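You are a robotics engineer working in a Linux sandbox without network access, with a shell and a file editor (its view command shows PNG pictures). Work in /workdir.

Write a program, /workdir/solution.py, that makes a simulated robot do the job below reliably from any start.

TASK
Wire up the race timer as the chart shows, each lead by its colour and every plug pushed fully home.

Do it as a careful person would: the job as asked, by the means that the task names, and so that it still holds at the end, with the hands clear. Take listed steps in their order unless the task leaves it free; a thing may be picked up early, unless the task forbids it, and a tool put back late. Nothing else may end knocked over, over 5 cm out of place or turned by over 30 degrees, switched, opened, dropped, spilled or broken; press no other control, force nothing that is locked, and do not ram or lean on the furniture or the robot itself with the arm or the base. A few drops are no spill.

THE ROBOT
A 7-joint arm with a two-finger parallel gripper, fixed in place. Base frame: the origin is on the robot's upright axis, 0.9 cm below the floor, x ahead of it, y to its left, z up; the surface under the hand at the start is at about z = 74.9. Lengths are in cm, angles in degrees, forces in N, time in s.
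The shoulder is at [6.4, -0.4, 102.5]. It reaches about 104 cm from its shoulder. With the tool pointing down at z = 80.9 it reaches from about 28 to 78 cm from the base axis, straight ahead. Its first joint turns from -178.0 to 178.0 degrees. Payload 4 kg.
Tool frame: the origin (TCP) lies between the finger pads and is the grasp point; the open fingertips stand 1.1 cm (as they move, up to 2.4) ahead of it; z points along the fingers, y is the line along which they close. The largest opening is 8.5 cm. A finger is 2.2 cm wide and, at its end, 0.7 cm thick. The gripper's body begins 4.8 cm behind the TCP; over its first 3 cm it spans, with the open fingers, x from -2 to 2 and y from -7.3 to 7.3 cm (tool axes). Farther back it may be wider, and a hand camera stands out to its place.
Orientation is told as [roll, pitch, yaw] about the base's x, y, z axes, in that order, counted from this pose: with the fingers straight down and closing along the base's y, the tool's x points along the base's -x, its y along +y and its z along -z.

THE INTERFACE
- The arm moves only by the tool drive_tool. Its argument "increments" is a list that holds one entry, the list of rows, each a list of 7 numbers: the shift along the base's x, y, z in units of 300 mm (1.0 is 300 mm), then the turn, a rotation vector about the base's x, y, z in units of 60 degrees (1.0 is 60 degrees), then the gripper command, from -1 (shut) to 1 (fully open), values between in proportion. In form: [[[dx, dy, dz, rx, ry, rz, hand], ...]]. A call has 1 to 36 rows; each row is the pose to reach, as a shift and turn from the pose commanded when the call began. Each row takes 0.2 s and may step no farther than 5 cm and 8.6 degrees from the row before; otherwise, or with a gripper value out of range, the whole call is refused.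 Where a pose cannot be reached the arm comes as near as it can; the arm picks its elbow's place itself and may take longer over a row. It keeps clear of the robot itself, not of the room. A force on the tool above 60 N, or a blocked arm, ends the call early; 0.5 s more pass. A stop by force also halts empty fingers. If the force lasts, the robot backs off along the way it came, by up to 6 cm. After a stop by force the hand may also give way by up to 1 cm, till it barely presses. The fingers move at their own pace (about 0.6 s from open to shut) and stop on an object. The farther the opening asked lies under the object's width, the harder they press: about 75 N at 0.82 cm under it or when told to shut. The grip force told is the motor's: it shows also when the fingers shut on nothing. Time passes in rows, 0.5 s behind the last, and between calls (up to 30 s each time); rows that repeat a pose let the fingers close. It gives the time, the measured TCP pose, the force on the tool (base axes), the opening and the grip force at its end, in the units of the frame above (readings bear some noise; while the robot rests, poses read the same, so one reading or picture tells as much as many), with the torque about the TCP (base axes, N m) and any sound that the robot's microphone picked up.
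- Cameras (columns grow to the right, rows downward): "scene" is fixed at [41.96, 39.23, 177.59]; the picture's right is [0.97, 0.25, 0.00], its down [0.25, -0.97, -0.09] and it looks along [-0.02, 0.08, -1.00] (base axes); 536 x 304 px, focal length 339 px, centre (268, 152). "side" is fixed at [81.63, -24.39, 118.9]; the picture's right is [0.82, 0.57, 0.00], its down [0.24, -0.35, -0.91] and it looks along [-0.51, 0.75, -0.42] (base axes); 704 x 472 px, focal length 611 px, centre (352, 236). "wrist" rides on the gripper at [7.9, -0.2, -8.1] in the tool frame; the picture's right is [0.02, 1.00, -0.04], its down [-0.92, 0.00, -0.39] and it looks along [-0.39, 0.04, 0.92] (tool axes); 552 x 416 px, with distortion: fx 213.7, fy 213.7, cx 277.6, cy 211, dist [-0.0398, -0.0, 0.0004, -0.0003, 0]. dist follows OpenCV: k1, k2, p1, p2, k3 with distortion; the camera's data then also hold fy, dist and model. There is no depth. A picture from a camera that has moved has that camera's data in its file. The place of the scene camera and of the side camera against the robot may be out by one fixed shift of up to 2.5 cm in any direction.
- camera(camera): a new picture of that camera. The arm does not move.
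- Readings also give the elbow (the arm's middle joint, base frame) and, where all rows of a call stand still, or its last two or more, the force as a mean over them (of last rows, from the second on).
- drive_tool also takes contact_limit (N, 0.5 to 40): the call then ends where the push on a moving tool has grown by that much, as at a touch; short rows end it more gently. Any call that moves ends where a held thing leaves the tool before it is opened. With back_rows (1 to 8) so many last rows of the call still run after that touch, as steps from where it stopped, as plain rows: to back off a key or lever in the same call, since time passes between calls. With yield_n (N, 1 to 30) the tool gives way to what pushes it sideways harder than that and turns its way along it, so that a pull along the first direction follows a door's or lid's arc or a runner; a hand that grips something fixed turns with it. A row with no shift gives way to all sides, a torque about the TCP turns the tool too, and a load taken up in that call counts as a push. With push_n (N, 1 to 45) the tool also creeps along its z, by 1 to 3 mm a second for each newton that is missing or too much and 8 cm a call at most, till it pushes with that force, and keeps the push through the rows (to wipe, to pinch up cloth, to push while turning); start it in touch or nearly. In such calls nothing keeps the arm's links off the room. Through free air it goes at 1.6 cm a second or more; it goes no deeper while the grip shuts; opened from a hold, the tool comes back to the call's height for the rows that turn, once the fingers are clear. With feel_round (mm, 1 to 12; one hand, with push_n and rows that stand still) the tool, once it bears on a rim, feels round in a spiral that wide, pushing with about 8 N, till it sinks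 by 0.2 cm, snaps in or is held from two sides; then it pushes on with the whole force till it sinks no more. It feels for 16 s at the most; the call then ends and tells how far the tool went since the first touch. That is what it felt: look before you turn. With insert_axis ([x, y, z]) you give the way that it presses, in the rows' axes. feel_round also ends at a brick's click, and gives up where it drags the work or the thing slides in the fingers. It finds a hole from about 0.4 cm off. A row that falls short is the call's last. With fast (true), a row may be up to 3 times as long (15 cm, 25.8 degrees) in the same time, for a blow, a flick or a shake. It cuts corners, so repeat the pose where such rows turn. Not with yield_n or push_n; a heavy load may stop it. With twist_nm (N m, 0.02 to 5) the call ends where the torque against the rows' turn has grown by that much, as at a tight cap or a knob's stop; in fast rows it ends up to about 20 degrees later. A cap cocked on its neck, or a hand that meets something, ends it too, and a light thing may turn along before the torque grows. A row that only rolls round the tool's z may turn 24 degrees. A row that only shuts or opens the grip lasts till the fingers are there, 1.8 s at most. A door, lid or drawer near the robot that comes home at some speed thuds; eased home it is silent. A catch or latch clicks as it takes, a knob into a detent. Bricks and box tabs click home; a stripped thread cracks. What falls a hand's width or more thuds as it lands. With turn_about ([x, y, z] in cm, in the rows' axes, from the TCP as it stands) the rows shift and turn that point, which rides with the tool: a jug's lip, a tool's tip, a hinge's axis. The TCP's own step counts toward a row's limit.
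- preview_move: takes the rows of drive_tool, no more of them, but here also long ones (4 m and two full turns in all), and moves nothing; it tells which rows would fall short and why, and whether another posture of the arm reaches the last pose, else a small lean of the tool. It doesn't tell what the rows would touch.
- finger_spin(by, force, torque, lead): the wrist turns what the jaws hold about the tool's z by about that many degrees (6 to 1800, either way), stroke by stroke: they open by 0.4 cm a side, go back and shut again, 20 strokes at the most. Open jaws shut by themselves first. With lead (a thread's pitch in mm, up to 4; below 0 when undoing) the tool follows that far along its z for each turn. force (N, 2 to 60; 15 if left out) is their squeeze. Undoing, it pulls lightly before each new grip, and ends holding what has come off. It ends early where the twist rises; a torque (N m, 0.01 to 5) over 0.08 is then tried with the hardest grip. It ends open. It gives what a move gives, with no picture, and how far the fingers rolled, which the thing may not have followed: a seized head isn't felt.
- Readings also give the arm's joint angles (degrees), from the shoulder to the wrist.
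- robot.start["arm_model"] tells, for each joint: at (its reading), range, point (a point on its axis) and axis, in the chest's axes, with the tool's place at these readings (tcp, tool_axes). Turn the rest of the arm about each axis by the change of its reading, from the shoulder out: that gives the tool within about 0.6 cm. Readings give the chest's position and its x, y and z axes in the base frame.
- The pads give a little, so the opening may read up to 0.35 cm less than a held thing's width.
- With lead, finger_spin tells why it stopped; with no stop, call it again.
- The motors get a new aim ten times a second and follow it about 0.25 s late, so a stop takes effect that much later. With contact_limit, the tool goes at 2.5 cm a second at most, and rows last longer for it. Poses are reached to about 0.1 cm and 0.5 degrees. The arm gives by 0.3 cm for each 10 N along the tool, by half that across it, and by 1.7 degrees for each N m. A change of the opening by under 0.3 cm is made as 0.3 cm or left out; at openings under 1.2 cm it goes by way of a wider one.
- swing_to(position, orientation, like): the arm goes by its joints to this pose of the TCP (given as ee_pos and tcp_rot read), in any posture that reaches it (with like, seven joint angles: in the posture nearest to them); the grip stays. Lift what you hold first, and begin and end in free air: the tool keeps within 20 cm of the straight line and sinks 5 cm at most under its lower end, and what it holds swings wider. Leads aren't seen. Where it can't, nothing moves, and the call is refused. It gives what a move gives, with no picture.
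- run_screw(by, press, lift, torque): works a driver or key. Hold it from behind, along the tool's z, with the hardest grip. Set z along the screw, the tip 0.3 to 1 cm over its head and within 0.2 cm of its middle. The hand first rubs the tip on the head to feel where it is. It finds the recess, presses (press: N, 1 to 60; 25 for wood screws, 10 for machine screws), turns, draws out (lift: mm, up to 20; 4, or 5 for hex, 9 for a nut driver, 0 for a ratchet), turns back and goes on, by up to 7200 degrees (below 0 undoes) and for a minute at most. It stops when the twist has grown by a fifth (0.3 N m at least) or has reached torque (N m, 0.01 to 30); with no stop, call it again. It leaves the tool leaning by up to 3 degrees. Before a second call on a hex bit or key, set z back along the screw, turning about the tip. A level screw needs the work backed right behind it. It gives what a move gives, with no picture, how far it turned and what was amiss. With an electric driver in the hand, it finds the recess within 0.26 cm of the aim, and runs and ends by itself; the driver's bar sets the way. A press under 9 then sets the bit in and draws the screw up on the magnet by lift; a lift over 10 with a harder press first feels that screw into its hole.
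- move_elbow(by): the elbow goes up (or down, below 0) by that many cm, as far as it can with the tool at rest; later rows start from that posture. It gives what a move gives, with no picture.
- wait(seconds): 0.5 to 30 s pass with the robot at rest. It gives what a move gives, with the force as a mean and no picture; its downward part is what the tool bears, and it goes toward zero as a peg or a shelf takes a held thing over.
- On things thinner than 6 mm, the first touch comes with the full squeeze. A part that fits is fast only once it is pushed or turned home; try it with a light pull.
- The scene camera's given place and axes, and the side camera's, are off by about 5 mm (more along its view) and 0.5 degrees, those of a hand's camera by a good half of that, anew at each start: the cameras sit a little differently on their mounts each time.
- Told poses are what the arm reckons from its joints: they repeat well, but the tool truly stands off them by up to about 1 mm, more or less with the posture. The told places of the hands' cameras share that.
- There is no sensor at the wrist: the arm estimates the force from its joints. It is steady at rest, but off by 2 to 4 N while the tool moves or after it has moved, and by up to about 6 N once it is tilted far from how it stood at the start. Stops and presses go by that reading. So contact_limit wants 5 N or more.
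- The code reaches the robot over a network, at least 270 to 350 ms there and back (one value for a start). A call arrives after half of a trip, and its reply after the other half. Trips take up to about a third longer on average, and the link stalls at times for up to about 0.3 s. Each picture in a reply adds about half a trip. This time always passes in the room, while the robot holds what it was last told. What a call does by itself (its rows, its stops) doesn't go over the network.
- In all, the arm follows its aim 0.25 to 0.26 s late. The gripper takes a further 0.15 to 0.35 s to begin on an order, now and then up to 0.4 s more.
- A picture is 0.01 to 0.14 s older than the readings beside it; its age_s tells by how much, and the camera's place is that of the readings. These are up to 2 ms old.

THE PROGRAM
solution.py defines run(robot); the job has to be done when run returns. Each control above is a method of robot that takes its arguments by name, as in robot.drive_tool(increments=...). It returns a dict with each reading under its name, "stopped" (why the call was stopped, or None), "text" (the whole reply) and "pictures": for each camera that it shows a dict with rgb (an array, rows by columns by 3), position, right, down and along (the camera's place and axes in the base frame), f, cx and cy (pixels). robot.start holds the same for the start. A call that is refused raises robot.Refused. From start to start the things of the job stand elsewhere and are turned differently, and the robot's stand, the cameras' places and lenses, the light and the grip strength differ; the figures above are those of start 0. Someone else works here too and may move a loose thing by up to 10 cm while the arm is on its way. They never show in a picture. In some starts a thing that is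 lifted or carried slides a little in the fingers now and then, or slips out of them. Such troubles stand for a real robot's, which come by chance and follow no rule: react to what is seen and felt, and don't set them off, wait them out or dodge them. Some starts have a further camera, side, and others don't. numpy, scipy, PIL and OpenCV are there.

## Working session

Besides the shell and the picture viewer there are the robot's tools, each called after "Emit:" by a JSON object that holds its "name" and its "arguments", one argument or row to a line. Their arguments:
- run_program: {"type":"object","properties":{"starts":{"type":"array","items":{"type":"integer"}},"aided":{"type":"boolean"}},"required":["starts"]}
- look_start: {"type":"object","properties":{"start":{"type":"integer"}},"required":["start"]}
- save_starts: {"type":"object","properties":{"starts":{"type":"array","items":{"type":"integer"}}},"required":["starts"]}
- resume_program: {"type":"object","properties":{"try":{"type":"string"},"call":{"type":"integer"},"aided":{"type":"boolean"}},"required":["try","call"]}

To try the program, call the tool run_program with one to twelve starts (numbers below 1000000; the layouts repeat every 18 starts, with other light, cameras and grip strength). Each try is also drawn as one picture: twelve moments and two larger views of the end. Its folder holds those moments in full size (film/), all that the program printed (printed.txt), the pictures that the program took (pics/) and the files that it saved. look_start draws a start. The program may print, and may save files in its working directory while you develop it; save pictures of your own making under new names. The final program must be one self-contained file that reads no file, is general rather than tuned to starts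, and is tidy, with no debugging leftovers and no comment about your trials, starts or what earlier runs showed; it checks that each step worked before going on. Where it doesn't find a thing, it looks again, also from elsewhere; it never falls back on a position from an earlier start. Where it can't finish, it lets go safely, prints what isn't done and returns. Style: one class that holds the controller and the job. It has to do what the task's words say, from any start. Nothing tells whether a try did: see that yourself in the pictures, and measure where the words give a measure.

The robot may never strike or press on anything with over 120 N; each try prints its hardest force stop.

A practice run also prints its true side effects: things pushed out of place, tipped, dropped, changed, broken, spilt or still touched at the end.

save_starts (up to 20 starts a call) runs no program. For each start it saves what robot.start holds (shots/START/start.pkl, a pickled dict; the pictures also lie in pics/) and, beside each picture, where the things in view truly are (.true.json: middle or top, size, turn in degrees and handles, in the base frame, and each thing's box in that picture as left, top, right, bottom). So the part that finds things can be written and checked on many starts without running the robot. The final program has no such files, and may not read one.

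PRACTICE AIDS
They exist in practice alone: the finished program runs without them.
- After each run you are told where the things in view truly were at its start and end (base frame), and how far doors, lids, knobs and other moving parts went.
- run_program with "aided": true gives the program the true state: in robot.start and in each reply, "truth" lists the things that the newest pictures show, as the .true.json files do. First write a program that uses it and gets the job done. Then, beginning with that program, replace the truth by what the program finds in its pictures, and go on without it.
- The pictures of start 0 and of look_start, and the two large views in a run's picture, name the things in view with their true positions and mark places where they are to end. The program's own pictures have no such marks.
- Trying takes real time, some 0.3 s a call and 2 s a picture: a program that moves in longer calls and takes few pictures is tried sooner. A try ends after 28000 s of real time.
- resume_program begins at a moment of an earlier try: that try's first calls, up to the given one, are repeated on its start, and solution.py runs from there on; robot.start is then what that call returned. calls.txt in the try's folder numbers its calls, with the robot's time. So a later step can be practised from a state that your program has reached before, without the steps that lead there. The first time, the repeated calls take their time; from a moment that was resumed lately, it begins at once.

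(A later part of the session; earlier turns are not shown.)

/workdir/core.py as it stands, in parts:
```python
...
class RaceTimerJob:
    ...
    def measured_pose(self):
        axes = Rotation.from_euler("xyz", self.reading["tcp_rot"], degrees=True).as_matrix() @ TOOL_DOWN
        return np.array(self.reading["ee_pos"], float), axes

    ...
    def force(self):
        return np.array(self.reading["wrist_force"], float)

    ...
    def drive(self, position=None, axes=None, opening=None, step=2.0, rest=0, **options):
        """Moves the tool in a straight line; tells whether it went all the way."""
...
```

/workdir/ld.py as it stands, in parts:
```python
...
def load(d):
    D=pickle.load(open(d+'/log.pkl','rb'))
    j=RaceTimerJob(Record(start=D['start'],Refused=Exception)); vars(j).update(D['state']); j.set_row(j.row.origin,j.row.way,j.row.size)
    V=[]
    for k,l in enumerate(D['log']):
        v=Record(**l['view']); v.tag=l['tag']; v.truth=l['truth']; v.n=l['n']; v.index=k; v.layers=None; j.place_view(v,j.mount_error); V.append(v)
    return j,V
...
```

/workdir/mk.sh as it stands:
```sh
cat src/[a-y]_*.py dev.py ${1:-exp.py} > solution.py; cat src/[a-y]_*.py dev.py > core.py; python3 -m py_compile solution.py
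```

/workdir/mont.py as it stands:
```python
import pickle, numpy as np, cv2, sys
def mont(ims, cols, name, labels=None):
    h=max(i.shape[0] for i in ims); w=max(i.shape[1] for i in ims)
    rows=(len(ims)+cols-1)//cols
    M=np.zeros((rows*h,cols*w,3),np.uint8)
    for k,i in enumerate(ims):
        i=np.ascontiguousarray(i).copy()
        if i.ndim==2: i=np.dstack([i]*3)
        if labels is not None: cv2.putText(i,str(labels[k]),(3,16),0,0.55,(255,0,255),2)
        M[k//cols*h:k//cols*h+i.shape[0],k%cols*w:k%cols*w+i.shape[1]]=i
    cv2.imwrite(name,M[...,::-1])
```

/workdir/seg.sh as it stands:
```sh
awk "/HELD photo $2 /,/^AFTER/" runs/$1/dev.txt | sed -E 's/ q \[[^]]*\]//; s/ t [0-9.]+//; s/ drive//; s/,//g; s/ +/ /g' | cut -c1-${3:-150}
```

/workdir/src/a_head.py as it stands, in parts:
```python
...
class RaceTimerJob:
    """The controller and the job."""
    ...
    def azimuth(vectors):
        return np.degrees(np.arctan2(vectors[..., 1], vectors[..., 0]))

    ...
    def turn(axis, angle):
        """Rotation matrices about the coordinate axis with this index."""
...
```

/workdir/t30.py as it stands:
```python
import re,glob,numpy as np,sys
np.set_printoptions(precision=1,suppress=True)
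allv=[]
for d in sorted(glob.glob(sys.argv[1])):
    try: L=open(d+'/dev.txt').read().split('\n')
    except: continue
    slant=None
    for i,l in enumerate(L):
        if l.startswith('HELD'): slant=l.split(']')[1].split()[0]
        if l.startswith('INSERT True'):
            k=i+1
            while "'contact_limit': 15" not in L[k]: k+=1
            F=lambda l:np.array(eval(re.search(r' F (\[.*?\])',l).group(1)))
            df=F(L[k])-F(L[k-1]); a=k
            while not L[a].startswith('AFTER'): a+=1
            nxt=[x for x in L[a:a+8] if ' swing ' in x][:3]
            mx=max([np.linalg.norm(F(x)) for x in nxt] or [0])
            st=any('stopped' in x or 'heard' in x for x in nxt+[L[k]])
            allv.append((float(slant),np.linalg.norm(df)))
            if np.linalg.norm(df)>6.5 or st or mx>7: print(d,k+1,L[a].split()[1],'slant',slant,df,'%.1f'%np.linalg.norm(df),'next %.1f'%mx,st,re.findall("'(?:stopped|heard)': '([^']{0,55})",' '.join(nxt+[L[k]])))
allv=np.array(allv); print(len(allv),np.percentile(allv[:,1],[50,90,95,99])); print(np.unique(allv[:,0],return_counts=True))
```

Emit:
{"name": "run_program", "arguments": {
  "starts": [4,6,55,56,58,59,61,62,63,66,67,71],
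  "aided": true
}}

```text
start 4: the program ran to its end; ended at 1434 s after 634 calls; force stops 0; side effects: none; picture: runs/019_start4/film.png
truly, at the start (base frame, cm): yellow timer lead middle [35.9, 71.7, 74.5]; yellow plug middle [29.5, 72.2, 74.9], turned -32.0 degrees; yellow plug middle [33.4, 64.3, 74.9], turned -67.0 degrees; green timer lead middle [32.6, 77.1, 74.4]; green plug middle [18.1, 77.6, 74.9], turned -15.0 degrees; green plug middle [40.7, 58.9, 74.9], turned -6.0 degrees; red timer lead middle [59.4, 42.1, 74.4]; red plug middle [62.9, 25.3, 74.9], turned -42.0 degrees; red plug middle [43.6, 43.0, 74.9], turned -32.0 degrees; blue timer lead middle [58.2, 39.7, 74.5]; blue plug middle [57.5, 32.1, 74.9], turned -36.0 degrees; blue plug middle [51.0, 36.7, 74.9], turned -34.0 degrees
truly, at the end (base frame, cm): yellow timer lead middle [18.6, 57.6, 85.7]; yellow plug middle [15.2, 61.2, 79.7], turned -9.0 degrees; yellow plug middle [21.9, 53.5, 79.6], turned 21.0 degrees; green timer lead middle [20.0, 60.9, 87.7]; green plug middle [8.7, 68.7, 78.7], turned -36.0 degrees; green plug middle [25.4, 49.5, 78.7], turned -69.0 degrees; red timer lead middle [44.9, 23.2, 88.1]; red plug middle [55.3, 15.1, 78.7], turned -44.0 degrees; red plug middle [38.6, 34.3, 78.7], turned -99.0 degrees; blue timer lead middle [46.2, 26.6, 85.7]; blue plug middle [48.7, 22.7, 79.4], turned -99.0 degrees; blue plug middle [42.0, 30.4, 79.4], turned -130.0 degrees
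A failed
robot wall 1025 cpu 141

start 6: the program ran to its end; ended at 1152 s after 527 calls; force stops 0; side effects: none; picture: runs/019_start6/film.png
truly, at the start (base frame, cm): yellow timer lead middle [30.4, 70.2, 75.1]; yellow plug middle [22.3, 68.1, 75.5], turned -52.0 degrees; yellow plug middle [30.5, 62.6, 75.5], turned -36.0 degrees; green timer lead middle [30.5, 73.3, 75.0]; green plug middle [17.8, 68.3, 75.5], turned 11.0 degrees; green plug middle [41.4, 62.1, 75.5], turned -44.0 degrees; red timer lead middle [65.9, 47.6, 75.0]; red plug middle [76.3, 29.8, 75.5], turned -4.0 degrees; red plug middle [49.8, 48.9, 75.5], turned -27.0 degrees; blue timer lead middle [65.7, 40.4, 75.1]; blue plug middle [62.4, 34.2, 75.5], turned -71.0 degrees; blue plug middle [56.9, 42.1, 75.5], turned -83.0 degrees
truly, at the end (base frame, cm): yellow timer lead middle [17.7, 56.0, 86.5]; yellow plug middle [13.5, 57.7, 80.5], turned 2.0 degrees; yellow plug middle [20.9, 51.9, 80.6], turned -23.0 degrees; green timer lead middle [15.7, 59.4, 84.9]; green plug middle [5.6, 63.9, 79.5], turned 3.0 degrees; green plug middle [25.4, 48.6, 79.5], turned 15.0 degrees; red timer lead middle [51.0, 27.2, 89.9]; red plug middle [61.8, 20.4, 79.5], turned -41.0 degrees; red plug middle [42.0, 35.8, 79.5], turned -78.0 degrees; blue timer lead middle [49.9, 29.8, 86.7]; blue plug middle [53.9, 26.6, 80.2], turned -38.0 degrees; blue plug middle [46.3, 32.4, 80.3], turned 62.0 degrees
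robot wall 820 cpu 105

start 55: the program ran to its end; ended at 1046 s after 490 calls; force stops 0; side effects: none; picture: runs/019_start55/film.png
truly, at the start (base frame, cm): yellow timer lead middle [24.1, 62.0, 74.3]; yellow plug middle [16.8, 58.2, 74.7], turned -18.0 degrees; yellow plug middle [27.1, 54.9, 74.7], turned -27.0 degrees; green timer lead middle [28.0, 65.3, 74.3]; green plug middle [13.6, 70.7, 74.7], turned -53.0 degrees; green plug middle [34.6, 49.8, 74.7], turned -46.0 degrees; red timer lead middle [61.6, 41.4, 74.3]; red plug middle [62.2, 23.5, 74.7], turned -44.0 degrees; red plug middle [45.4, 46.2, 74.7], turned -52.0 degrees; blue timer lead middle [62.9, 39.5, 74.3]; blue plug middle [57.8, 32.8, 74.7], turned -81.0 degrees; blue plug middle [56.3, 43.7, 74.7], turned -73.0 degrees
truly, at the end (base frame, cm): yellow timer lead middle [14.0, 50.2, 85.6]; yellow plug middle [10.2, 53.3, 79.6], turned 15.0 degrees; yellow plug middle [18.1, 47.1, 79.5], turned 41.0 degrees; green timer lead middle [11.7, 53.5, 83.5]; green plug middle [2.4, 59.6, 78.6], turned -19.0 degrees; green plug middle [22.2, 43.7, 78.6], turned 15.0 degrees; red timer lead middle [47.2, 22.1, 88.7]; red plug middle [57.7, 15.1, 78.6], turned -44.0 degrees; red plug middle [38.0, 31.0, 78.6], turned -89.0 degrees; blue timer lead middle [46.7, 25.7, 85.1]; blue plug middle [50.0, 21.4, 79.3], turned -89.0 degrees; blue plug middle [42.1, 27.7, 79.3], turned 71.0 degrees
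robot wall 730 cpu 94

start 56: the program ran to its end; ended at 1231 s after 524 calls; force stops 0; side effects: none; picture: runs/019_start56/film.png
truly, at the start (base frame, cm): yellow timer lead middle [39.9, 65.6, 74.6]; yellow plug middle [33.5, 65.6, 75.0], turned -23.0 degrees; yellow plug middle [37.9, 59.7, 75.0], turned -89.0 degrees; green timer lead middle [43.0, 61.5, 74.6]; green plug middle [32.3, 78.4, 75.0], turned -113.0 degrees; green plug middle [37.0, 49.1, 75.0], turned -109.0 degrees; red timer lead middle [68.4, 27.8, 74.6]; red plug middle [69.1, 10.9, 75.0], turned -68.0 degrees; red plug middle [53.2, 34.9, 75.0], turned -50.0 degrees; blue timer lead middle [58.8, 27.2, 74.6]; blue plug middle [56.4, 20.9, 75.0], turned -85.0 degrees; blue plug middle [50.7, 28.7, 75.0], turned -53.0 degrees
truly, at the end (base frame, cm): yellow timer lead middle [25.0, 53.0, 85.6]; yellow plug middle [21.9, 57.0, 79.7], turned 121.0 degrees; yellow plug middle [27.3, 48.1, 79.7], turned -98.0 degrees; green timer lead middle [25.6, 56.3, 87.5]; green plug middle [16.7, 65.6, 78.7], turned -54.0 degrees; green plug middle [30.0, 43.7, 78.7], turned -79.0 degrees; red timer lead middle [48.4, 17.1, 83.2]; red plug middle [53.6, 5.0, 78.7], turned -49.0 degrees; red plug middle [40.3, 26.9, 78.7], turned -94.0 degrees; blue timer lead middle [46.6, 19.1, 85.0]; blue plug middle [48.4, 13.5, 79.5], turned -113.0 degrees; blue plug middle [43.0, 22.4, 79.5], turned 80.0 degrees
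robot wall 849 cpu 129

start 58: the program ran to its end; ended at 1496 s after 628 calls; force stops 0; side effects: none; picture: runs/019_start58/film.png
truly, at the start (base frame, cm): yellow timer lead middle [35.9, 71.7, 74.5]; yellow plug middle [29.5, 72.2, 74.9], turned -31.0 degrees; yellow plug middle [33.3, 64.3, 74.9], turned -67.0 degrees; green timer lead middle [32.6, 77.1, 74.4]; green plug middle [19.2, 77.4, 74.9], turned -6.0 degrees; green plug middle [40.8, 58.8, 74.9], turned -4.0 degrees; red timer lead middle [59.4, 42.0, 74.4]; red plug middle [62.9, 25.1, 74.9], turned -41.0 degrees; red plug middle [43.5, 43.0, 74.9], turned -34.0 degrees; blue timer lead middle [58.1, 39.5, 74.5]; blue plug middle [57.4, 32.1, 74.9], turned -36.0 degrees; blue plug middle [51.0, 36.4, 74.9], turned -34.0 degrees
truly, at the end (base frame, cm): yellow timer lead middle [19.0, 57.3, 82.5]; yellow plug middle [15.3, 61.2, 79.6], turned 135.0 degrees; yellow plug middle [22.0, 53.5, 79.7], turned -63.0 degrees; green timer lead middle [21.3, 61.7, 85.7]; green plug middle [8.7, 68.7, 78.7], turned -40.0 degrees; green plug middle [25.4, 49.5, 78.7], turned -69.0 degrees; red timer lead middle [44.0, 22.7, 87.0]; red plug middle [55.3, 15.1, 78.7], turned -44.0 degrees; red plug middle [38.6, 34.3, 78.7], turned -99.0 degrees; blue timer lead middle [45.8, 27.0, 85.7]; blue plug middle [48.7, 22.7, 79.4], turned 0.0 degrees; blue plug middle [42.1, 30.3, 79.4], turned 1.0 degrees
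robot wall 970 cpu 188

start 59: the program ran to its end; ended at 1314 s after 580 calls; force stops 0; side effects: none; picture: runs/019_start59/film.png
truly, at the start (base frame, cm): yellow timer lead middle [40.7, 43.7, 74.4]; yellow plug middle [36.1, 48.7, 74.8], turned -115.0 degrees; yellow plug middle [34.0, 44.8, 74.8], turned -134.0 degrees; green timer lead middle [49.2, 53.6, 74.3]; green plug middle [33.9, 59.1, 74.8], turned -50.0 degrees; green plug middle [51.7, 35.6, 74.8], turned -6.0 degrees; red timer lead middle [65.2, 16.8, 74.4]; red plug middle [61.3, 0.5, 74.8], turned -72.0 degrees; red plug middle [51.9, 24.2, 74.8], turned -64.0 degrees; blue timer lead middle [61.6, 19.5, 74.4]; blue plug middle [63.3, 13.1, 74.8], turned -44.0 degrees; blue plug middle [53.0, 16.5, 74.8], turned -32.0 degrees; wiring chart middle [66.3, 52.5, 87.7], turned -52.0 degrees
truly, at the end (base frame, cm): yellow timer lead middle [24.5, 42.7, 85.2]; yellow plug middle [21.4, 44.9, 79.7], turned 74.0 degrees; yellow plug middle [26.8, 37.0, 79.8], turned 45.0 degrees; green timer lead middle [25.6, 43.6, 87.4]; green plug middle [15.8, 53.2, 78.7], turned -52.0 degrees; green plug middle [29.9, 32.5, 78.7], turned 15.0 degrees; red timer lead middle [48.3, 6.0, 84.8]; red plug middle [55.8, -5.5, 78.7], turned -61.0 degrees; red plug middle [41.7, 15.1, 78.7], turned 13.0 degrees; blue timer lead middle [48.2, 6.5, 85.8]; blue plug middle [50.1, 2.7, 79.5], turned -132.0 degrees; blue plug middle [44.8, 10.6, 79.5], turned -140.0 degrees
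robot wall 896 cpu 153

start 61: the program ran to its end; ended at 1315 s after 585 calls; force stops 0; side effects: none; picture: runs/019_start61/film.png
truly, at the start (base frame, cm): yellow timer lead middle [56.3, 52.5, 73.7]; yellow plug middle [49.4, 51.0, 74.1], turned -23.0 degrees; yellow plug middle [57.6, 43.8, 74.1], turned -27.0 degrees; green timer lead middle [60.1, 54.6, 73.6]; green plug middle [44.1, 59.6, 74.1], turned -67.0 degrees; green plug middle [60.2, 38.7, 74.1], turned -44.0 degrees; red timer lead middle [78.5, 18.3, 73.6]; red plug middle [83.7, 3.0, 74.1], turned -63.0 degrees; red plug middle [63.7, 20.8, 74.1], turned -11.0 degrees; blue timer lead middle [76.4, 15.1, 73.7]; blue plug middle [70.0, 9.8, 74.1], turned -74.0 degrees; blue plug middle [70.4, 17.1, 74.1], turned -70.0 degrees
truly, at the end (base frame, cm): yellow timer lead middle [39.5, 43.8, 84.6]; yellow plug middle [36.2, 48.3, 78.7], turned -114.0 degrees; yellow plug middle [42.0, 39.4, 78.7], turned -105.0 degrees; green timer lead middle [38.6, 46.2, 86.7]; green plug middle [30.6, 56.6, 77.7], turned -52.0 degrees; green plug middle [44.9, 35.2, 77.7], turned -16.0 degrees; red timer lead middle [60.0, 5.9, 84.2]; red plug middle [70.0, -2.4, 77.7], turned -16.0 degrees; red plug middle [55.7, 19.0, 77.7], turned -36.0 degrees; blue timer lead middle [63.4, 11.6, 83.2]; blue plug middle [64.4, 5.9, 78.5], turned -61.0 degrees; blue plug middle [58.5, 14.7, 78.5], turned -46.0 degrees
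robot wall 911 cpu 127

start 62: the program ran to its end; ended at 950 s after 464 calls; force stops 0; side effects: none; picture: runs/019_start62/film.png
truly, at the start (base frame, cm): yellow timer lead middle [16.9, 62.8, 75.0]; yellow plug middle [9.2, 60.5, 75.4], turned -23.0 degrees; yellow plug middle [22.6, 54.4, 75.4], turned 13.0 degrees; green timer lead middle [26.2, 68.8, 74.9]; green plug middle [12.9, 72.1, 75.4], turned -18.0 degrees; green plug middle [35.9, 49.7, 75.4], turned 7.0 degrees; red timer lead middle [63.3, 43.0, 74.9]; red plug middle [66.6, 30.4, 75.4], turned -71.0 degrees; red plug middle [43.8, 45.2, 75.4], turned -56.0 degrees; blue timer lead middle [56.1, 34.5, 75.0]; blue plug middle [55.0, 28.1, 75.4], turned -62.0 degrees; blue plug middle [48.2, 32.3, 75.4], turned -39.0 degrees
truly, at the end (base frame, cm): yellow timer lead middle [11.5, 51.3, 86.3]; yellow plug middle [7.3, 53.5, 80.2], turned 14.0 degrees; yellow plug middle [15.3, 47.7, 80.2], turned 39.0 degrees; green timer lead middle [9.6, 52.4, 89.5]; green plug middle [-0.9, 59.3, 79.2], turned -15.0 degrees; green plug middle [19.7, 44.6, 79.2], turned 19.0 degrees; red timer lead middle [43.3, 21.3, 80.1]; red plug middle [56.9, 18.0, 79.2], turned -45.0 degrees; red plug middle [36.3, 32.7, 79.2], turned -86.0 degrees; blue timer lead middle [45.3, 27.5, 86.1]; blue plug middle [48.8, 23.8, 80.0], turned -90.0 degrees; blue plug middle [40.7, 29.6, 80.0], turned -26.0 degrees
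robot wall 689 cpu 97

start 63: the program ran to its end; ended at 1210 s after 552 calls; force stops 0; side effects: none; picture: runs/019_start63/film.png
truly, at the start (base frame, cm): yellow timer lead middle [44.5, 55.1, 73.6]; yellow plug middle [37.0, 53.1, 74.0], turned -41.0 degrees; yellow plug middle [45.3, 46.6, 74.0], turned -19.0 degrees; green timer lead middle [43.7, 69.7, 73.5]; green plug middle [25.8, 76.1, 74.0], turned -57.0 degrees; green plug middle [54.0, 51.8, 74.0], turned 5.0 degrees; red timer lead middle [75.3, 40.6, 73.5]; red plug middle [78.6, 23.3, 74.0], turned -43.0 degrees; red plug middle [59.8, 43.1, 74.0], turned -32.0 degrees; blue timer lead middle [64.0, 35.6, 73.6]; blue plug middle [68.8, 26.7, 74.0], turned 0.0 degrees; blue plug middle [54.5, 35.1, 74.0], turned -48.0 degrees
truly, at the end (base frame, cm): yellow timer lead middle [27.8, 49.4, 84.8]; yellow plug middle [23.9, 52.3, 78.8], turned 6.0 degrees; yellow plug middle [31.1, 45.3, 78.8], turned -10.0 degrees; green timer lead middle [25.2, 49.0, 87.2]; green plug middle [16.8, 59.3, 77.8], turned -56.0 degrees; green plug middle [34.9, 41.6, 77.8], turned 4.0 degrees; red timer lead middle [57.5, 17.5, 87.7]; red plug middle [67.5, 9.7, 77.8], turned -1.0 degrees; red plug middle [49.4, 27.4, 77.8], turned -24.0 degrees; blue timer lead middle [58.4, 21.2, 84.1]; blue plug middle [60.4, 16.6, 78.5], turned -94.0 degrees; blue plug middle [53.2, 23.7, 78.5], turned -95.0 degrees
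robot wall 841 cpu 114

start 66: the program ran to its end; ended at 993 s after 457 calls; force stops 0; side effects: none; picture: runs/019_start66/film.png
truly, at the start (base frame, cm): yellow timer lead middle [33.4, 52.9, 75.3]; yellow plug middle [27.5, 59.8, 75.7], turned -103.0 degrees; yellow plug middle [28.4, 45.1, 75.7], turned -70.0 degrees; green timer lead middle [30.1, 62.2, 75.2]; green plug middle [15.1, 63.2, 75.7], turned -18.0 degrees; green plug middle [41.3, 44.6, 75.7], turned 6.0 degrees; red timer lead middle [61.7, 22.5, 75.2]; red plug middle [62.5, 9.2, 75.7], turned -90.0 degrees; red plug middle [45.6, 25.6, 75.7], turned -42.0 degrees; blue timer lead middle [53.2, 20.5, 75.3]; blue plug middle [53.9, 12.5, 75.7], turned -35.0 degrees; blue plug middle [45.6, 17.8, 75.7], turned -32.0 degrees
truly, at the end (base frame, cm): yellow timer lead middle [20.0, 42.8, 86.6]; yellow plug middle [17.2, 46.4, 80.5], turned 28.0 degrees; yellow plug middle [22.8, 38.1, 80.5], turned 44.0 degrees; green timer lead middle [21.2, 47.6, 88.6]; green plug middle [11.8, 54.8, 79.5], turned -37.0 degrees; green plug middle [25.7, 33.6, 79.5], turned 68.0 degrees; red timer lead middle [45.5, 7.5, 85.0]; red plug middle [50.7, -4.6, 79.5], turned -57.0 degrees; red plug middle [36.8, 16.6, 79.5], turned -117.0 degrees; blue timer lead middle [43.0, 7.9, 86.7]; blue plug middle [45.2, 3.8, 80.3], turned -136.0 degrees; blue plug middle [39.8, 12.1, 80.3], turned -157.0 degrees
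robot wall 688 cpu 103

start 67: the program ran to its end; ended at 991 s after 452 calls; force stops 0; side effects: none; picture: runs/019_start67/film.png
truly, at the start (base frame, cm): yellow timer lead middle [59.8, 28.8, 74.5]; yellow plug middle [54.2, 28.8, 74.9], turned -29.0 degrees; yellow plug middle [55.7, 23.9, 74.9], turned -95.0 degrees; green timer lead middle [73.3, 16.0, 74.5]; green plug middle [74.2, 27.4, 74.9], turned -83.0 degrees; green plug middle [60.0, 4.4, 74.9], turned -67.0 degrees; red timer lead middle [56.2, -25.6, 74.4]; red plug middle [45.0, -32.7, 74.9], turned -137.0 degrees; red plug middle [50.3, -8.6, 74.9], turned -114.0 degrees; blue timer lead middle [54.6, -21.9, 74.5]; blue plug middle [50.8, -28.0, 74.9], turned -86.0 degrees; blue plug middle [46.6, -16.3, 74.9], turned -106.0 degrees; wiring chart middle [79.0, -7.5, 88.0], turned -94.0 degrees
truly, at the end (base frame, cm): yellow timer lead middle [44.5, 25.0, 85.6]; yellow plug middle [45.5, 29.8, 79.6], turned -16.0 degrees; yellow plug middle [43.5, 19.8, 79.6], turned 9.0 degrees; green timer lead middle [45.1, 25.3, 84.5]; green plug middle [47.5, 39.6, 78.7], turned -122.0 degrees; green plug middle [42.4, 14.6, 78.7], turned -121.0 degrees; red timer lead middle [33.7, -16.8, 88.2]; red plug middle [33.4, -30.0, 78.7], turned -91.0 degrees; red plug middle [38.4, -5.0, 78.7], turned -151.0 degrees; blue timer lead middle [37.3, -15.4, 85.4]; blue plug middle [35.4, -20.2, 79.4], turned 180.0 degrees; blue plug middle [37.4, -10.2, 79.4], turned -92.0 degrees
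robot wall 679 cpu 86

start 71: the program ran to its end; ended at 1027 s after 464 calls; force stops 0; side effects: none; picture: runs/019_start71/film.png
truly, at the start (base frame, cm): yellow timer lead middle [15.2, 63.6, 74.1]; yellow plug middle [7.1, 62.7, 74.5], turned -37.0 degrees; yellow plug middle [15.0, 56.5, 74.5], turned -59.0 degrees; green timer lead middle [22.9, 78.4, 74.1]; green plug middle [5.4, 81.2, 74.5], turned -47.0 degrees; green plug middle [25.5, 63.8, 74.5], turned -38.0 degrees; red timer lead middle [48.0, 50.8, 74.0]; red plug middle [59.1, 37.0, 74.5], turned 6.0 degrees; red plug middle [29.8, 53.3, 74.5], turned -42.0 degrees; blue timer lead middle [48.8, 41.0, 74.1]; blue plug middle [47.0, 36.6, 74.5], turned -75.0 degrees; blue plug middle [40.8, 37.7, 74.5], turned -43.0 degrees
truly, at the end (base frame, cm): yellow timer lead middle [5.2, 55.6, 85.5]; yellow plug middle [1.4, 58.4, 79.4], turned 12.0 degrees; yellow plug middle [9.2, 52.2, 79.4], turned 32.0 degrees; green timer lead middle [5.7, 58.1, 87.6]; green plug middle [-6.5, 64.5, 78.4], turned -3.0 degrees; green plug middle [13.4, 49.0, 78.4], turned 12.0 degrees; red timer lead middle [40.1, 26.5, 86.2]; red plug middle [49.4, 20.7, 78.4], turned -28.0 degrees; red plug middle [29.5, 36.3, 78.4], turned -78.0 degrees; blue timer lead middle [38.4, 30.5, 85.4]; blue plug middle [41.5, 26.9, 79.2], turned -92.0 degrees; blue plug middle [33.8, 33.0, 79.2], turned -27.0 degrees
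robot wall 724 cpu 96
```

```bash
cd /workdir && cat > t32.py <<'E'
import re,glob,sys,numpy as np
for d in sorted(glob.glob(sys.argv[1]),key=lambda d:int(d.split('start')[1])):
    T=open(d+'/dev.txt').read()
    A=re.findall(r'AFTER (\w+) true body bottom - ring \[\s*(\S+)\s+(\S+)\s+(\S+?)\s*\] (\S+)',T)
    R=[float(x) for x in re.findall(r'RISE \w+ (\S+)',T)]
    P=re.findall(r'PRESS 44.0 (\w+)',T)
    print(d.split('start')[1],' '.join('%s:%.2f/%s'%(a[0][:2],float(a[3]),a[4]) for a in A),'rise %.2f..%.2f'%(min(R),max(R)),'press',''.join(p[0] for p in P),'feel',T.count('feel_round'),'lay',T.count('LAYDOWN'),'pop',T.count("pop"),'conf',T.count('CONFIRM'),'snag',T.count("'contact_limit': 12"),'TF',T.count('TRAVEL failed'),'take-',T.count('TAKE False'))
E
python3 t32.py 'runs/019_*'; python3 t30.py 'runs/019_*'; cat t18.py | head -20
```

```text
4 SU:0.12/1 A:-3.48/38 A:0.02/0 DI:0.05/0 D:0.05/1 B:0.11/0 ST:0.11/0 GO:0.11/0 C:0.11/0 rise -0.05..0.10 press TFFTTTTTTTT feel 4 lay 4 pop 0 conf 0 snag 1 TF 2 take- 0
6 SU:0.09/0 A:0.19/4 DI:0.03/0 D:0.13/1 ST:0.13/0 B:0.13/0 GO:0.13/0 C:0.13/0 rise -0.05..0.15 press TFTTTTTTTT feel 1 lay 1 pop 0 conf 0 snag 2 TF 1 take- 0
55 DI:-0.04/1 D:-0.04/1 SU:0.03/1 A:-0.07/0 GO:0.03/0 C:0.03/0 B:0.03/0 ST:0.03/0 rise -0.15..-0.10 press FTTTTTTTTT feel 1 lay 0 pop 0 conf 0 snag 2 TF 6 take- 0
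56 A:0.07/0 SU:0.07/1 DI:0.09/0 D:0.09/2 GO:0.04/0 C:0.04/0 B:0.04/0 ST:0.04/0 rise -0.10..0.05 press TTTTTTTT feel 2 lay 2 pop 0 conf 0 snag 0 TF 4 take- 0
58 A:0.03/0 SU:0.03/0 D:0.06/0 DI:0.06/0 B:0.13/0 ST:0.13/0 GO:0.13/0 C:0.13/0 rise -0.00..0.05 press TTTTTTTT feel 1 lay 6 pop 0 conf 0 snag 0 TF 5 take- 0
59 DI:0.08/0 D:0.08/0 SU:0.04/0 A:0.14/1 B:0.08/0 ST:0.08/0 GO:0.08/0 C:0.08/1 rise -0.05..0.05 press TTTTTTTFFT feel 0 lay 4 pop 0 conf 0 snag 2 TF 0 take- 0
61 DI:0.04/0 D:0.04/1 A:0.02/0 SU:0.02/1 ST:-0.02/1 B:-0.02/0 C:-0.02/0 GO:-0.02/1 rise -0.10..-0.00 press TTTTTTTT feel 1 lay 3 pop 0 conf 0 snag 0 TF 1 take- 0
62 SU:0.02/0 A:0.02/0 DI:0.05/0 D:0.05/0 B:0.03/0 ST:0.03/0 GO:0.03/0 C:0.03/0 rise -0.15..-0.00 press TTTTTTTT feel 1 lay 0 pop 0 conf 0 snag 0 TF 6 take- 0
63 SU:0.15/0 A:0.15/1 DI:0.08/0 D:0.08/1 B:0.15/0 ST:0.15/1 C:0.15/1 GO:0.15/0 rise -0.15..0.10 press TTTTTTTT feel 1 lay 2 pop 0 conf 0 snag 0 TF 2 take- 0
66 DI:0.05/0 D:0.05/0 SU:0.02/1 A:0.02/0 B:0.02/0 ST:0.02/0 GO:0.02/0 C:0.02/0 rise -0.05..0.05 press TTTTTTTTT feel 0 lay 1 pop 0 conf 0 snag 1 TF 2 take- 0
67 SU:0.02/0 A:0.02/0 DI:0.05/0 D:0.05/0 B:0.11/1 ST:0.11/0 GO:0.11/0 C:0.11/0 rise -0.05..0.05 press TTTTTTTT feel 0 lay 0 pop 0 conf 0 snag 0 TF 0 take- 0
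71 SU:0.12/0 A:0.12/1 DI:0.15/0 D:0.15/2 B:0.12/0 ST:0.12/0 GO:0.12/0 C:0.12/0 rise -0.00..0.05 press TTTTTTTT feel 1 lay 0 pop 0 conf 0 snag 0 TF 5 take- 0
from ld import *
for d in sys.argv[1:]:
    j,V=load(d); print(d,'size %.3f'%j.row.size, sorted({t['name'] for v in V for t in v.truth or []}) if d==sys.argv[1] else '')
    for name,c in j.seated.items():
        seq=[]
        for v in V:
            for t in v.truth or []:
                if t['name']==c+' plug' and np.linalg.norm(np.array(t['centre'][:2])-j.sockets[name][:2])<0.4 and t['centre'][2]<j.sockets[name][2]+2.0:
                    e=(t['centre'][2],t['tilt'],t['yaw'])
                    if not seq or seq[-1][1][0]!=e[0]: seq.append((v.index,e))
        if len(seq)>1: print('  ',name,seq)Traceback (most recent call last):
  File "/workdir/t30.py", line 12, in <module>
    while "'contact_limit': 15" not in L[k]: k+=1
                                       ~^^^
IndexError: list index out of range
```

```bash
cd /workdir && python3 t18.py runs/019_* | grep -v "size" | cut -c1-200; grep -n "^HELD\|^AFTER" runs/019_start6/dev.txt | sed -n 3,4p | cut -c1-200;  grep -n "^HELD\|^AFTER" runs/019_start4/dev.txt | sed -n 3,8p | cut -c1-200; grep -n "^HELD\|^AFTER" runs/019_start59/dev.txt | tail -2 | cut -c1-200
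```

```text
   A [(21, (79.6, 0, -64.0)), (42, (79.7, 3, -64.0))]
156:HELD photo 26 [-0.22  0.    1.77] 40.0 -> [-0.18  0.11  1.81] 39 flaw 0.47 true [-0.15 -0.03  1.86] tilt 1
199:AFTER A true body bottom - ring [-0.16  0.    0.19] 4
152:HELD photo 29 [-0.41  0.    1.85] 58.0 -> [-0.3  -0.05  1.94] 45 flaw 0.23 true [-0.61 -0.04  2.07] tilt 6
176:HELD photo 30 [-0.3   0.    1.94] 44.91301290179869 -> [-0.31 -0.1   1.92] 45 flaw 0.23 true [-0.7  -0.12  2.2 ] tilt 6
192:HELD photo 31 [-0.3   0.    1.94] 44.91301290179869 -> [-0.34 -0.04  1.9 ] 46 flaw 0.21 true [-0.6  -0.01  2.07] tilt 5
223:AFTER A true body bottom - ring [ 1.09  6.7  -3.48] 38
259:HELD photo 39 [-0.22 -0.    1.89] 30.0 -> [-0.26 -0.04  1.86] 33 flaw 0.32 true [-0.45 -0.08  2.06] tilt 1
281:AFTER A true body bottom - ring [-0.01 -0.1   0.02] 0
629:HELD photo 95 [-0.31 -0.    1.74] 65.0 -> [-0.26  0.    1.78] 64 flaw 0.17 true [-0.33  0.01  1.8 ] tilt 3
671:AFTER C true body bottom - ring [ 0.05 -0.05  0.08] 1
```

```bash
cd /workdir && ./seg.sh 019_start6 26 130; ./seg.sh 019_start59 95 130; python3 t18.py runs/019_* | grep -B1 "  A"; python3 ld.py runs/019_start6 26,27,28
```

```text
HELD photo 26 [-0.22 0. 1.77] 40.0 -> [-0.18 0.11 1.81] 39 flaw 0.47 true [-0.15 -0.03 1.86] tilt 1
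 #123 [20.79 50.97 84.37] F [0.5 1.7 0.8] g 1.96 
 #124 [20.77 51.0 83.61] F [0.5 0.9 -0.1] g 1.96 
 #125 [20.74 51.01 83.17] F [1.7 0.6 0.7] g 1.96 
 #126 [20.76 51.04 82.92] F [1.2 -1.1 6.0] g 1.96 
 #127 [20.79 51.01 82.91] F [1.3 -2.8 12.1] g 1.96 
 #128 [20.79 51.03 82.91] F [0.1 -2.6 15.2] g 1.96 
PRESS 15.0 False tool-home [0.02 0.05 0.81] room 1.43
 #129 [20.78 51.03 82.91] F [1.6 0.2 4.1] g 1.96 
 #130 [20.78 51.15 82.55] F [12.3 4.9 8.2] g 1.52 {'push_n': 12 'feel_round': 7} {'the tool went since the first touch': [0.01 0.1
 #131 [20.83 51.27 82.6] F [10.0 3.5 12.9] g 1.52 
 #132 [20.85 51.26 82.6] F [6.4 -1.6 23.1] g 1.52 
 #133 [20.85 51.26 82.46] F [4.5 -4.1 30.3] g 1.48 
 #134 [20.83 51.26 82.45] F [3.2 -6.7 38.4] g 1.48 
 #135 [20.83 51.27 82.44] F [2.3 -3.9 41.7] g 1.48 
 #136 [20.84 51.28 82.44] F [2.1 -5.2 45.0] g 1.48 
PRESS 44.0 False tool-home [0.07 0.3 0.34] room 0.97
 #137 [20.84 51.26 82.43] F [11.7 3.4 10.6] g 1.48 
 #138 [20.84 51.25 82.44] F [1.6 1.9 0.7] g 2.76 
 #139 [19.97 50.58 81.9] F [2.4 1.2 0.8] g 2.81 {'contact_limit': 12} 
 #140 [20.46 50.34 81.96] F [7.2 -2.8 3.2] g 1.56 
 #141 [20.42 50.27 81.88] F [6.3 -7.0 10.0] g 1.56 
 #142 [20.46 50.24 81.87] F [4.8 -8.5 19.4] g 1.52 
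 #143 [20.48 50.24 81.84] F [3.3 -7.7 26.4] g 1.52 
 #144 [20.48 50.24 81.83] F [2.1 -8.9 33.3] g 1.52 
 #145 [20.47 50.2 81.7] F [2.0 -8.2 37.6] g 1.52 
 #146 [20.5 50.24 81.57] F [-0.7 -7.3 39.1] g 1.52 {'heard': 'snap'}
 #147 [20.46 50.24 81.56] F [1.2 -5.3 39.5] g 1.48 
PRESS 44.0 True tool-home [-0.31 -0.74 -0.54] room 0.08
 #148 [20.45 50.22 81.55] F [11.0 2.8 11.7] g 1.48 
 #149 [20.45 50.22 81.54] F [1.3 0.7 1.5] g 2.76 
 #150 [19.96 50.56 81.48] F [2.2 -2.0 3.9] g 2.81 {'contact_limit': 12} 
 #151 [20.55 50.4 81.53] F [8.9 -3.0 4.2] g 1.52 
 #152 [20.51 50.35 81.49] F [7.9 -7.5 13.3] g 1.52 
 #153 [20.52 50.34 81.49] F [5.5 -7.1 18.1] g 1.52 
 #154 [20.52 50.34 81.49] F [4.7 -6.2 20.6] g 1.52 
PRESS 44.0 True tool-home [-0.25 -0.64 -0.61] room 0.02
 #155 [20.53 50.34 81.49] F [11.2 2.1 12.5] g 1.52 
INSERT True
 #156 [20.53 50.33 81.49] F [2.3 1.0 1.2] g 2.08 
 #157 [18.93 47.43 83.79] F [0.7 2.1 0.9] g 2.08 {'contact_limit': 8} 
 #158 [18.94 47.46 83.77] F [0.7 2.1 0.9] g 2.76 
 #159 photo 27
AFTER A true body bottom - ring [-0.16 0. 0.19] 4
HELD photo 95 [-0.31 -0. 1.74] 65.0 -> [-0.26 0. 1.78] 64 flaw 0.17 true [-0.33 0.01 1.8 ] tilt 3
 #470 [41.34 16.58 85.15] F [1.1 0.0 1.2] g 1.47 
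 #471 [41.29 16.5 84.59] F [1.4 0.4 1.2] g 1.47 
 #472 [41.28 16.5 84.03] F [1.3 1.6 1.2] g 1.47 
 #473 [41.28 16.45 83.66] F [1.6 0.5 2.1] g 1.47 
 #474 [41.33 16.43 83.09] F [2.6 -2.2 1.3] g 1.47 
 #475 [41.35 16.44 82.81] F [1.3 -1.7 6.1] g 1.47 
 #476 [41.27 16.45 82.67] F [0.4 0.2 14.9] g 1.47 
 #477 [41.28 16.46 82.65] F [0.7 0.8 15.7] g 1.47 
 #478 [41.29 16.46 82.65] F [-0.6 -0.4 20.1] g 1.47 
PRESS 15.0 False tool-home [-0. -0.1 1.78] room 2.47
 #479 [41.29 16.47 82.63] F [-1.0 0.8 28.6] g 1.47 
 #480 [41.3 16.52 82.53] F [0.9 0.8 37.0] g 1.47 
 #481 [41.3 16.53 82.49] F [0.3 1.4 43.2] g 1.47 
 #482 [41.3 16.53 82.49] F [2.1 3.2 44.0] g 1.47 
 #483 [41.3 16.53 82.49] F [2.8 3.4 43.3] g 1.47 
PRESS 44.0 False tool-home [ 0.01 -0.03 1.62] room 2.31
 #484 [41.28 16.55 82.47] F [0.3 -0.1 4.2] g 1.47 
 #485 [41.28 16.57 82.46] F [1.0 0.6 1.1] g 2.75 
 #486 [41.27 16.46 81.32] F [1.8 0.3 1.7] g 2.75 {'contact_limit': 12} 
 #487 [41.27 16.47 81.36] F [1.6 0.7 1.7] g 1.52 
 #488 [41.32 16.47 81.03] F [2.0 1.0 6.4] g 1.52 
 #489 [41.31 16.47 80.91] F [-0.2 0.4 13.5] g 1.52 
 #490 [41.27 16.5 80.76] F [-1.3 1.1 20.8] g 1.52 
 #491 [41.27 16.49 80.2] F [1.7 1.2 18.3] g 1.52 
 #492 [41.3 16.49 80.19] F [0.0 0.8 31.3] g 1.52 
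 #493 [41.29 16.5 80.18] F [-1.3 1.4 42.8] g 1.52 
 #494 [41.29 16.5 80.18] F [0.5 1.2 45.8] g 1.52 
PRESS 44.0 False tool-home [-0. -0.06 -0.69] room -0.00
 #495 [41.29 16.51 80.18] F [1.4 1.3 3.4] g 1.52 
 #496 [41.32 16.52 80.17] F [2.4 1.1 2.8] g 2.84 
 #497 [41.27 16.46 81.4] F [1.5 0.9 0.3] g 2.84 {'contact_limit': 12} 
 #498 [41.27 16.47 81.41] F [1.2 1.0 0.3] g 1.52 
 #499 [41.26 16.52 81.38] F [-0.6 2.0 12.7] g 1.52 
 #500 [41.27 16.49 81.0] F [1.3 1.4 15.4] g 1.52 {'heard': 'snap'}
 #501 [41.26 16.49 80.95] F [0.3 2.5 21.4] g 1.52 
PRESS 44.0 True tool-home [-0.03 -0.07 0.08] room 0.76
 #502 [41.26 16.5 80.95] F [2.3 1.6 4.3] g 1.52 
INSERT True
 #503 [41.26 16.48 80.82] F [2.2 1.3 1.1] g 2.84 
 #504 [40.3 20.0 82.53] F [1.0 -0.4 0.9] g 2.84 {'contact_limit': 8} 
 #505 photo 96
AFTER C true body bottom - ring [ 0.05 -0.05 0.08] 1
runs/019_start58 size 0.969 
   A [(21, (79.6, 0, -64.0)), (42, (79.7, 3, -64.0))]
```

View /workdir/v/a.png

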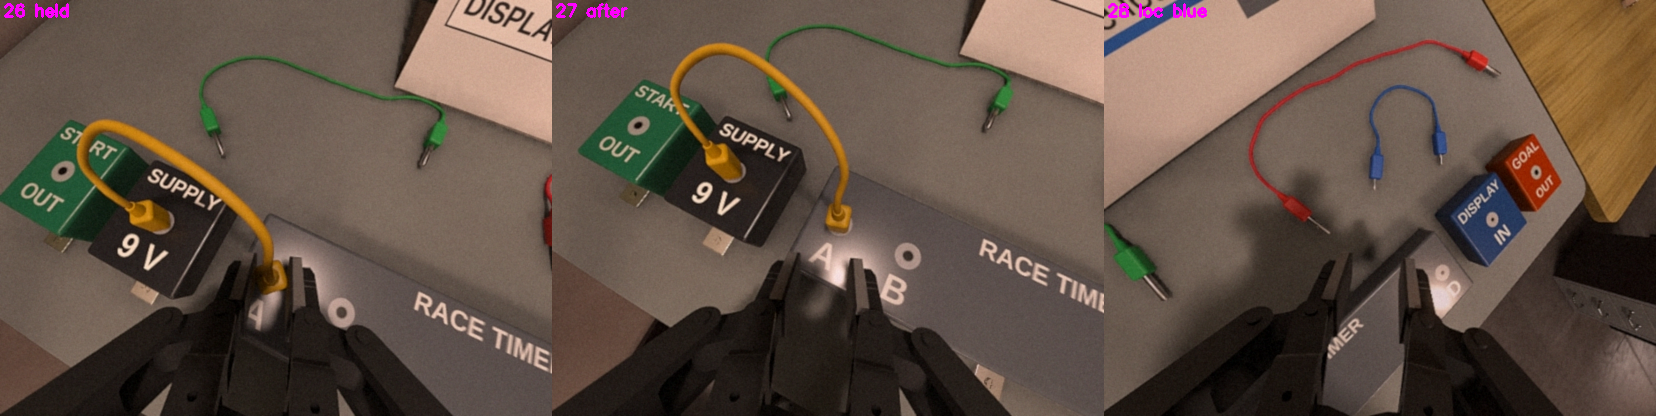

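```bash
cd /workdir && cat > x5.py <<'E'
def run(robot):
    j=RaceTimerJob.__new__(RaceTimerJob); j.robot=robot; j.reading=robot.start; j.aim_position,j.aim_axes=j.measured_pose(); j.opening=0.; j.snapped=False; j.seated={}; j.doubtful=set()
    p0,a0=j.measured_pose(); H=j.turn(2,j.azimuth(a0[:,2])); idle=j.force(); n=[0]
    def show(tag='',pic=False):
        p,a=j.measured_pose()
        print(tag,'pos',(p-p0)@H,'rot',Rotation.from_matrix(a@a0.T).as_rotvec(degrees=True)@H,'F',(j.force()-idle)@H,j.reading['grip_width'],(j.reading['stopped'] or '')[:60],j.reading.get('heard'))
    j.drive(rest=5, push_n=12, feel_round=7, insert_axis=[0, 0, -1]); show('feel'); print(j.reading['text']); print(list(j.reading))
    j.drive(rest=2); show('rest'); print(j.reading['text'][:300])
    try:
        j.reading=robot.swing_to(position=j.reading['ee_pos'],orientation=j.reading['tcp_rot'],like=j.reading['joint angles']); show('swing'); print(j.reading['text'][:300])
    except robot.Refused as e: print(e)
    j.drive(rest=2); show('rest')
E
./mk.sh x5.py
```

```text
(no output)
```

Emit:
{"name": "resume_program", "arguments": {
  "try": "019_start6",
  "call": 129,
  "aided": true
}}

```text
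start 6: the program ran to its end; ended at 337 s after 4 calls; force stops 0; side effects: timer yellow lead b is still touched; picture: runs/020_start6/film.png
truly, at the start (base frame, cm): yellow timer lead middle [30.4, 70.2, 75.1]; yellow plug middle [22.3, 68.1, 75.5], turned -52.0 degrees; yellow plug middle [30.5, 62.6, 75.5], turned -36.0 degrees; green timer lead middle [30.5, 73.3, 75.0]; green plug middle [17.8, 68.3, 75.5], turned 11.0 degrees; green plug middle [41.4, 62.1, 75.5], turned -44.0 degrees; red timer lead middle [65.9, 47.6, 75.0]; red plug middle [76.3, 29.8, 75.5], turned -4.0 degrees; red plug middle [49.8, 48.9, 75.5], turned -27.0 degrees; blue timer lead middle [65.7, 40.4, 75.1]; blue plug middle [62.4, 34.2, 75.5], turned -71.0 degrees; blue plug middle [56.9, 42.1, 75.5], turned -83.0 degrees
truly, at the end (base frame, cm): yellow timer lead middle [17.9, 56.6, 86.6]; yellow plug middle [13.5, 57.7, 80.5], turned 2.0 degrees; yellow plug middle [21.1, 52.2, 81.0], turned -25.0 degrees; green timer lead middle [30.5, 73.3, 75.0]; green plug middle [17.8, 68.3, 75.5], turned 11.0 degrees; green plug middle [41.4, 62.1, 75.5], turned -44.0 degrees; red timer lead middle [65.9, 47.6, 75.0]; red plug middle [76.3, 29.8, 75.5], turned -4.0 degrees; red plug middle [49.8, 48.9, 75.5], turned -27.0 degrees; blue timer lead middle [65.7, 40.4, 75.1]; blue plug middle [62.4, 34.2, 75.5], turned -71.0 degrees; blue plug middle [56.9, 42.1, 75.5], turned -83.0 degrees; wiring chart middle [63.6, 66.5, 88.3], turned -35.0 degrees
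feel pos [-0.21  0.29 -0.08] rot [-3.09 -3.25 -5.37] F [  3.14 -10.75  -0.1 ] 1.48  None
time_s: 333.3
ee_pos: [20.63, 51.17, 82.52]
tcp_rot: [1.5, 44.3, -113.6]
wrist_force: [-0.8, 1.4, 9.2]
mean force: [0.65, 1.23, 8.92]
ft_torque: [-0.23, 0.21, 0.07]
grip_width: 1.48
gripper_force: 37.9
joint angles: [83.3, 38.2, 4.0, 130.7, -17.0, -33.0, 2.8]
elbow: [9.59, 25.79, 135.49]
joints allow a turn about the tool's z of: [280.0, -130.0]
the tool went since the first touch: [-0.34, -0.11, -0.09]
chest position: [-0.01, 0.01, 102.48]
chest axes: [[1.0, 0.0, 0.0001], [0.0, 1.0, 0.0001], [-0.0001, -0.0001, 1.0]]
['stopped', 'text', 'time_s', 'ee_pos', 'tcp_rot', 'wrist_force', 'mean force', 'ft_torque', 'grip_width', 'gripper_force', 'joint angles', 'elbow', "joints allow a turn about the tool's z of", 'the tool went since the first touch', 'chest position', 'chest axes', 'truth', 'pictures']
rest pos [-0.21  0.29 -0.08] rot [-3.09 -3.25 -5.37] F [  3.17 -10.85  -0.1 ] 1.48  None
time_s: 334.7
ee_pos: [20.63, 51.17, 82.52]
tcp_rot: [1.5, 44.3, -113.6]
wrist_force: [-0.7, 1.4, 9.2]
mean force: [-0.73, 1.38, 9.2]
ft_torque: [-0.22, 0.22, 0.07]
grip_width: 1.48
gripper_force: 37.5
joint angles: [83.2, 38.2, 3.9, 130.7, -17.0, -33.0, 2.8]
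elbow: [9.59, 25.79, 135.49]
joints allo
swing pos [-0.21  0.29 -0.08] rot [-3.09 -3.25 -5.27] F [  4.3 -12.8  -7.3] 1.48  None
time_s: 335.8
ee_pos: [20.63, 51.17, 82.52]
tcp_rot: [1.5, 44.3, -113.5]
wrist_force: [1.5, 1.9, 2.0]
ft_torque: [-0.27, 0.18, 0.09]
grip_width: 1.48
gripper_force: 38.2
joint angles: [83.2, 38.3, 3.9, 130.8, -17.0, -33.1, 2.8]
elbow: [9.59, 25.79, 135.49]
chest position: [-0.0, 0.02, 102.48]
chest 
rest pos [-0.21  0.29 -0.08] rot [-3.09 -3.25 -5.37] F [  3.97 -13.11  -8.  ] 1.48  None
```

```bash
cd /workdir && python3 - <<'E'
import pickle,cv2,numpy as np
from ld import *
j,V=load('runs/019_start62')
im=np.hstack([V[0].rgb,V[1].rgb]); cv2.imwrite('v/a.png',cv2.resize(im,None,fx=1.4,fy=1.4,interpolation=cv2.INTER_CUBIC)[...,::-1])
E
```

```text
(no output)
```

View /workdir/v/a.png

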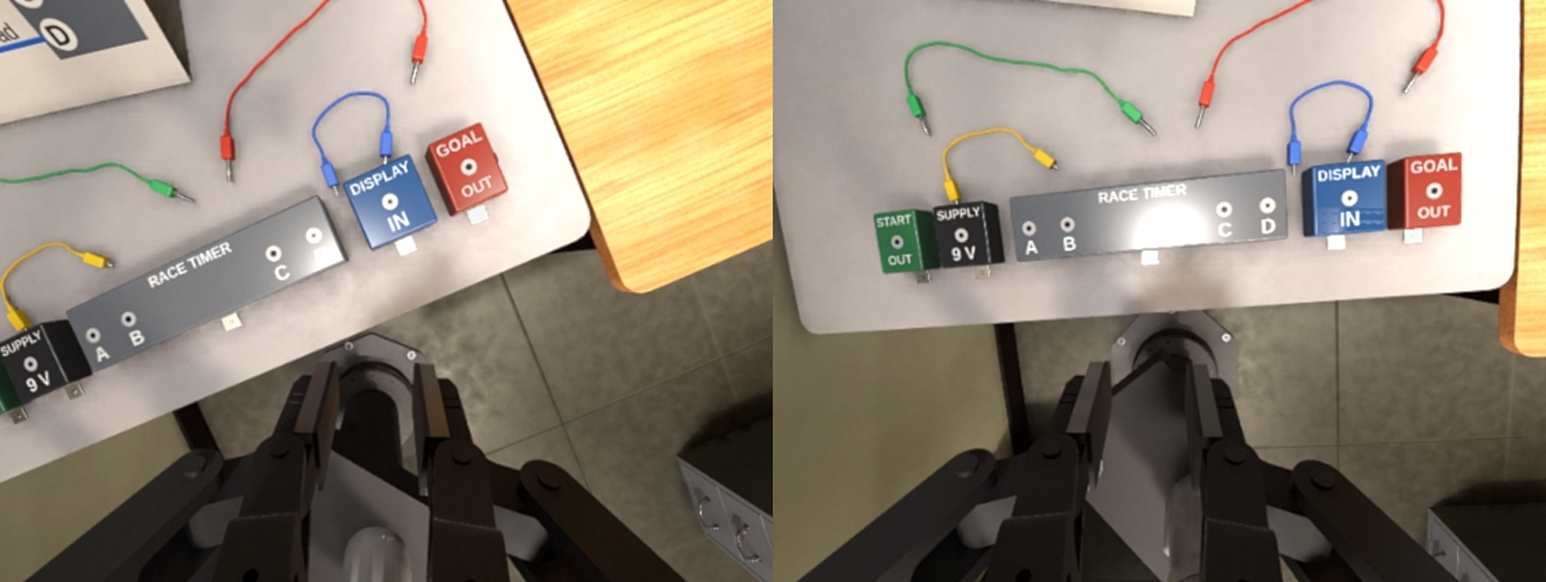

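```bash
cd /workdir && python3 - <<'E'
import pickle,cv2,numpy as np
from ld import *
j,V=load('runs/019_start62')
cv2.imwrite('v/a.png',cv2.resize(V[2].rgb,None,fx=1.7,fy=1.7,interpolation=cv2.INTER_CUBIC)[...,::-1])
E
```

```text
(no output)
```

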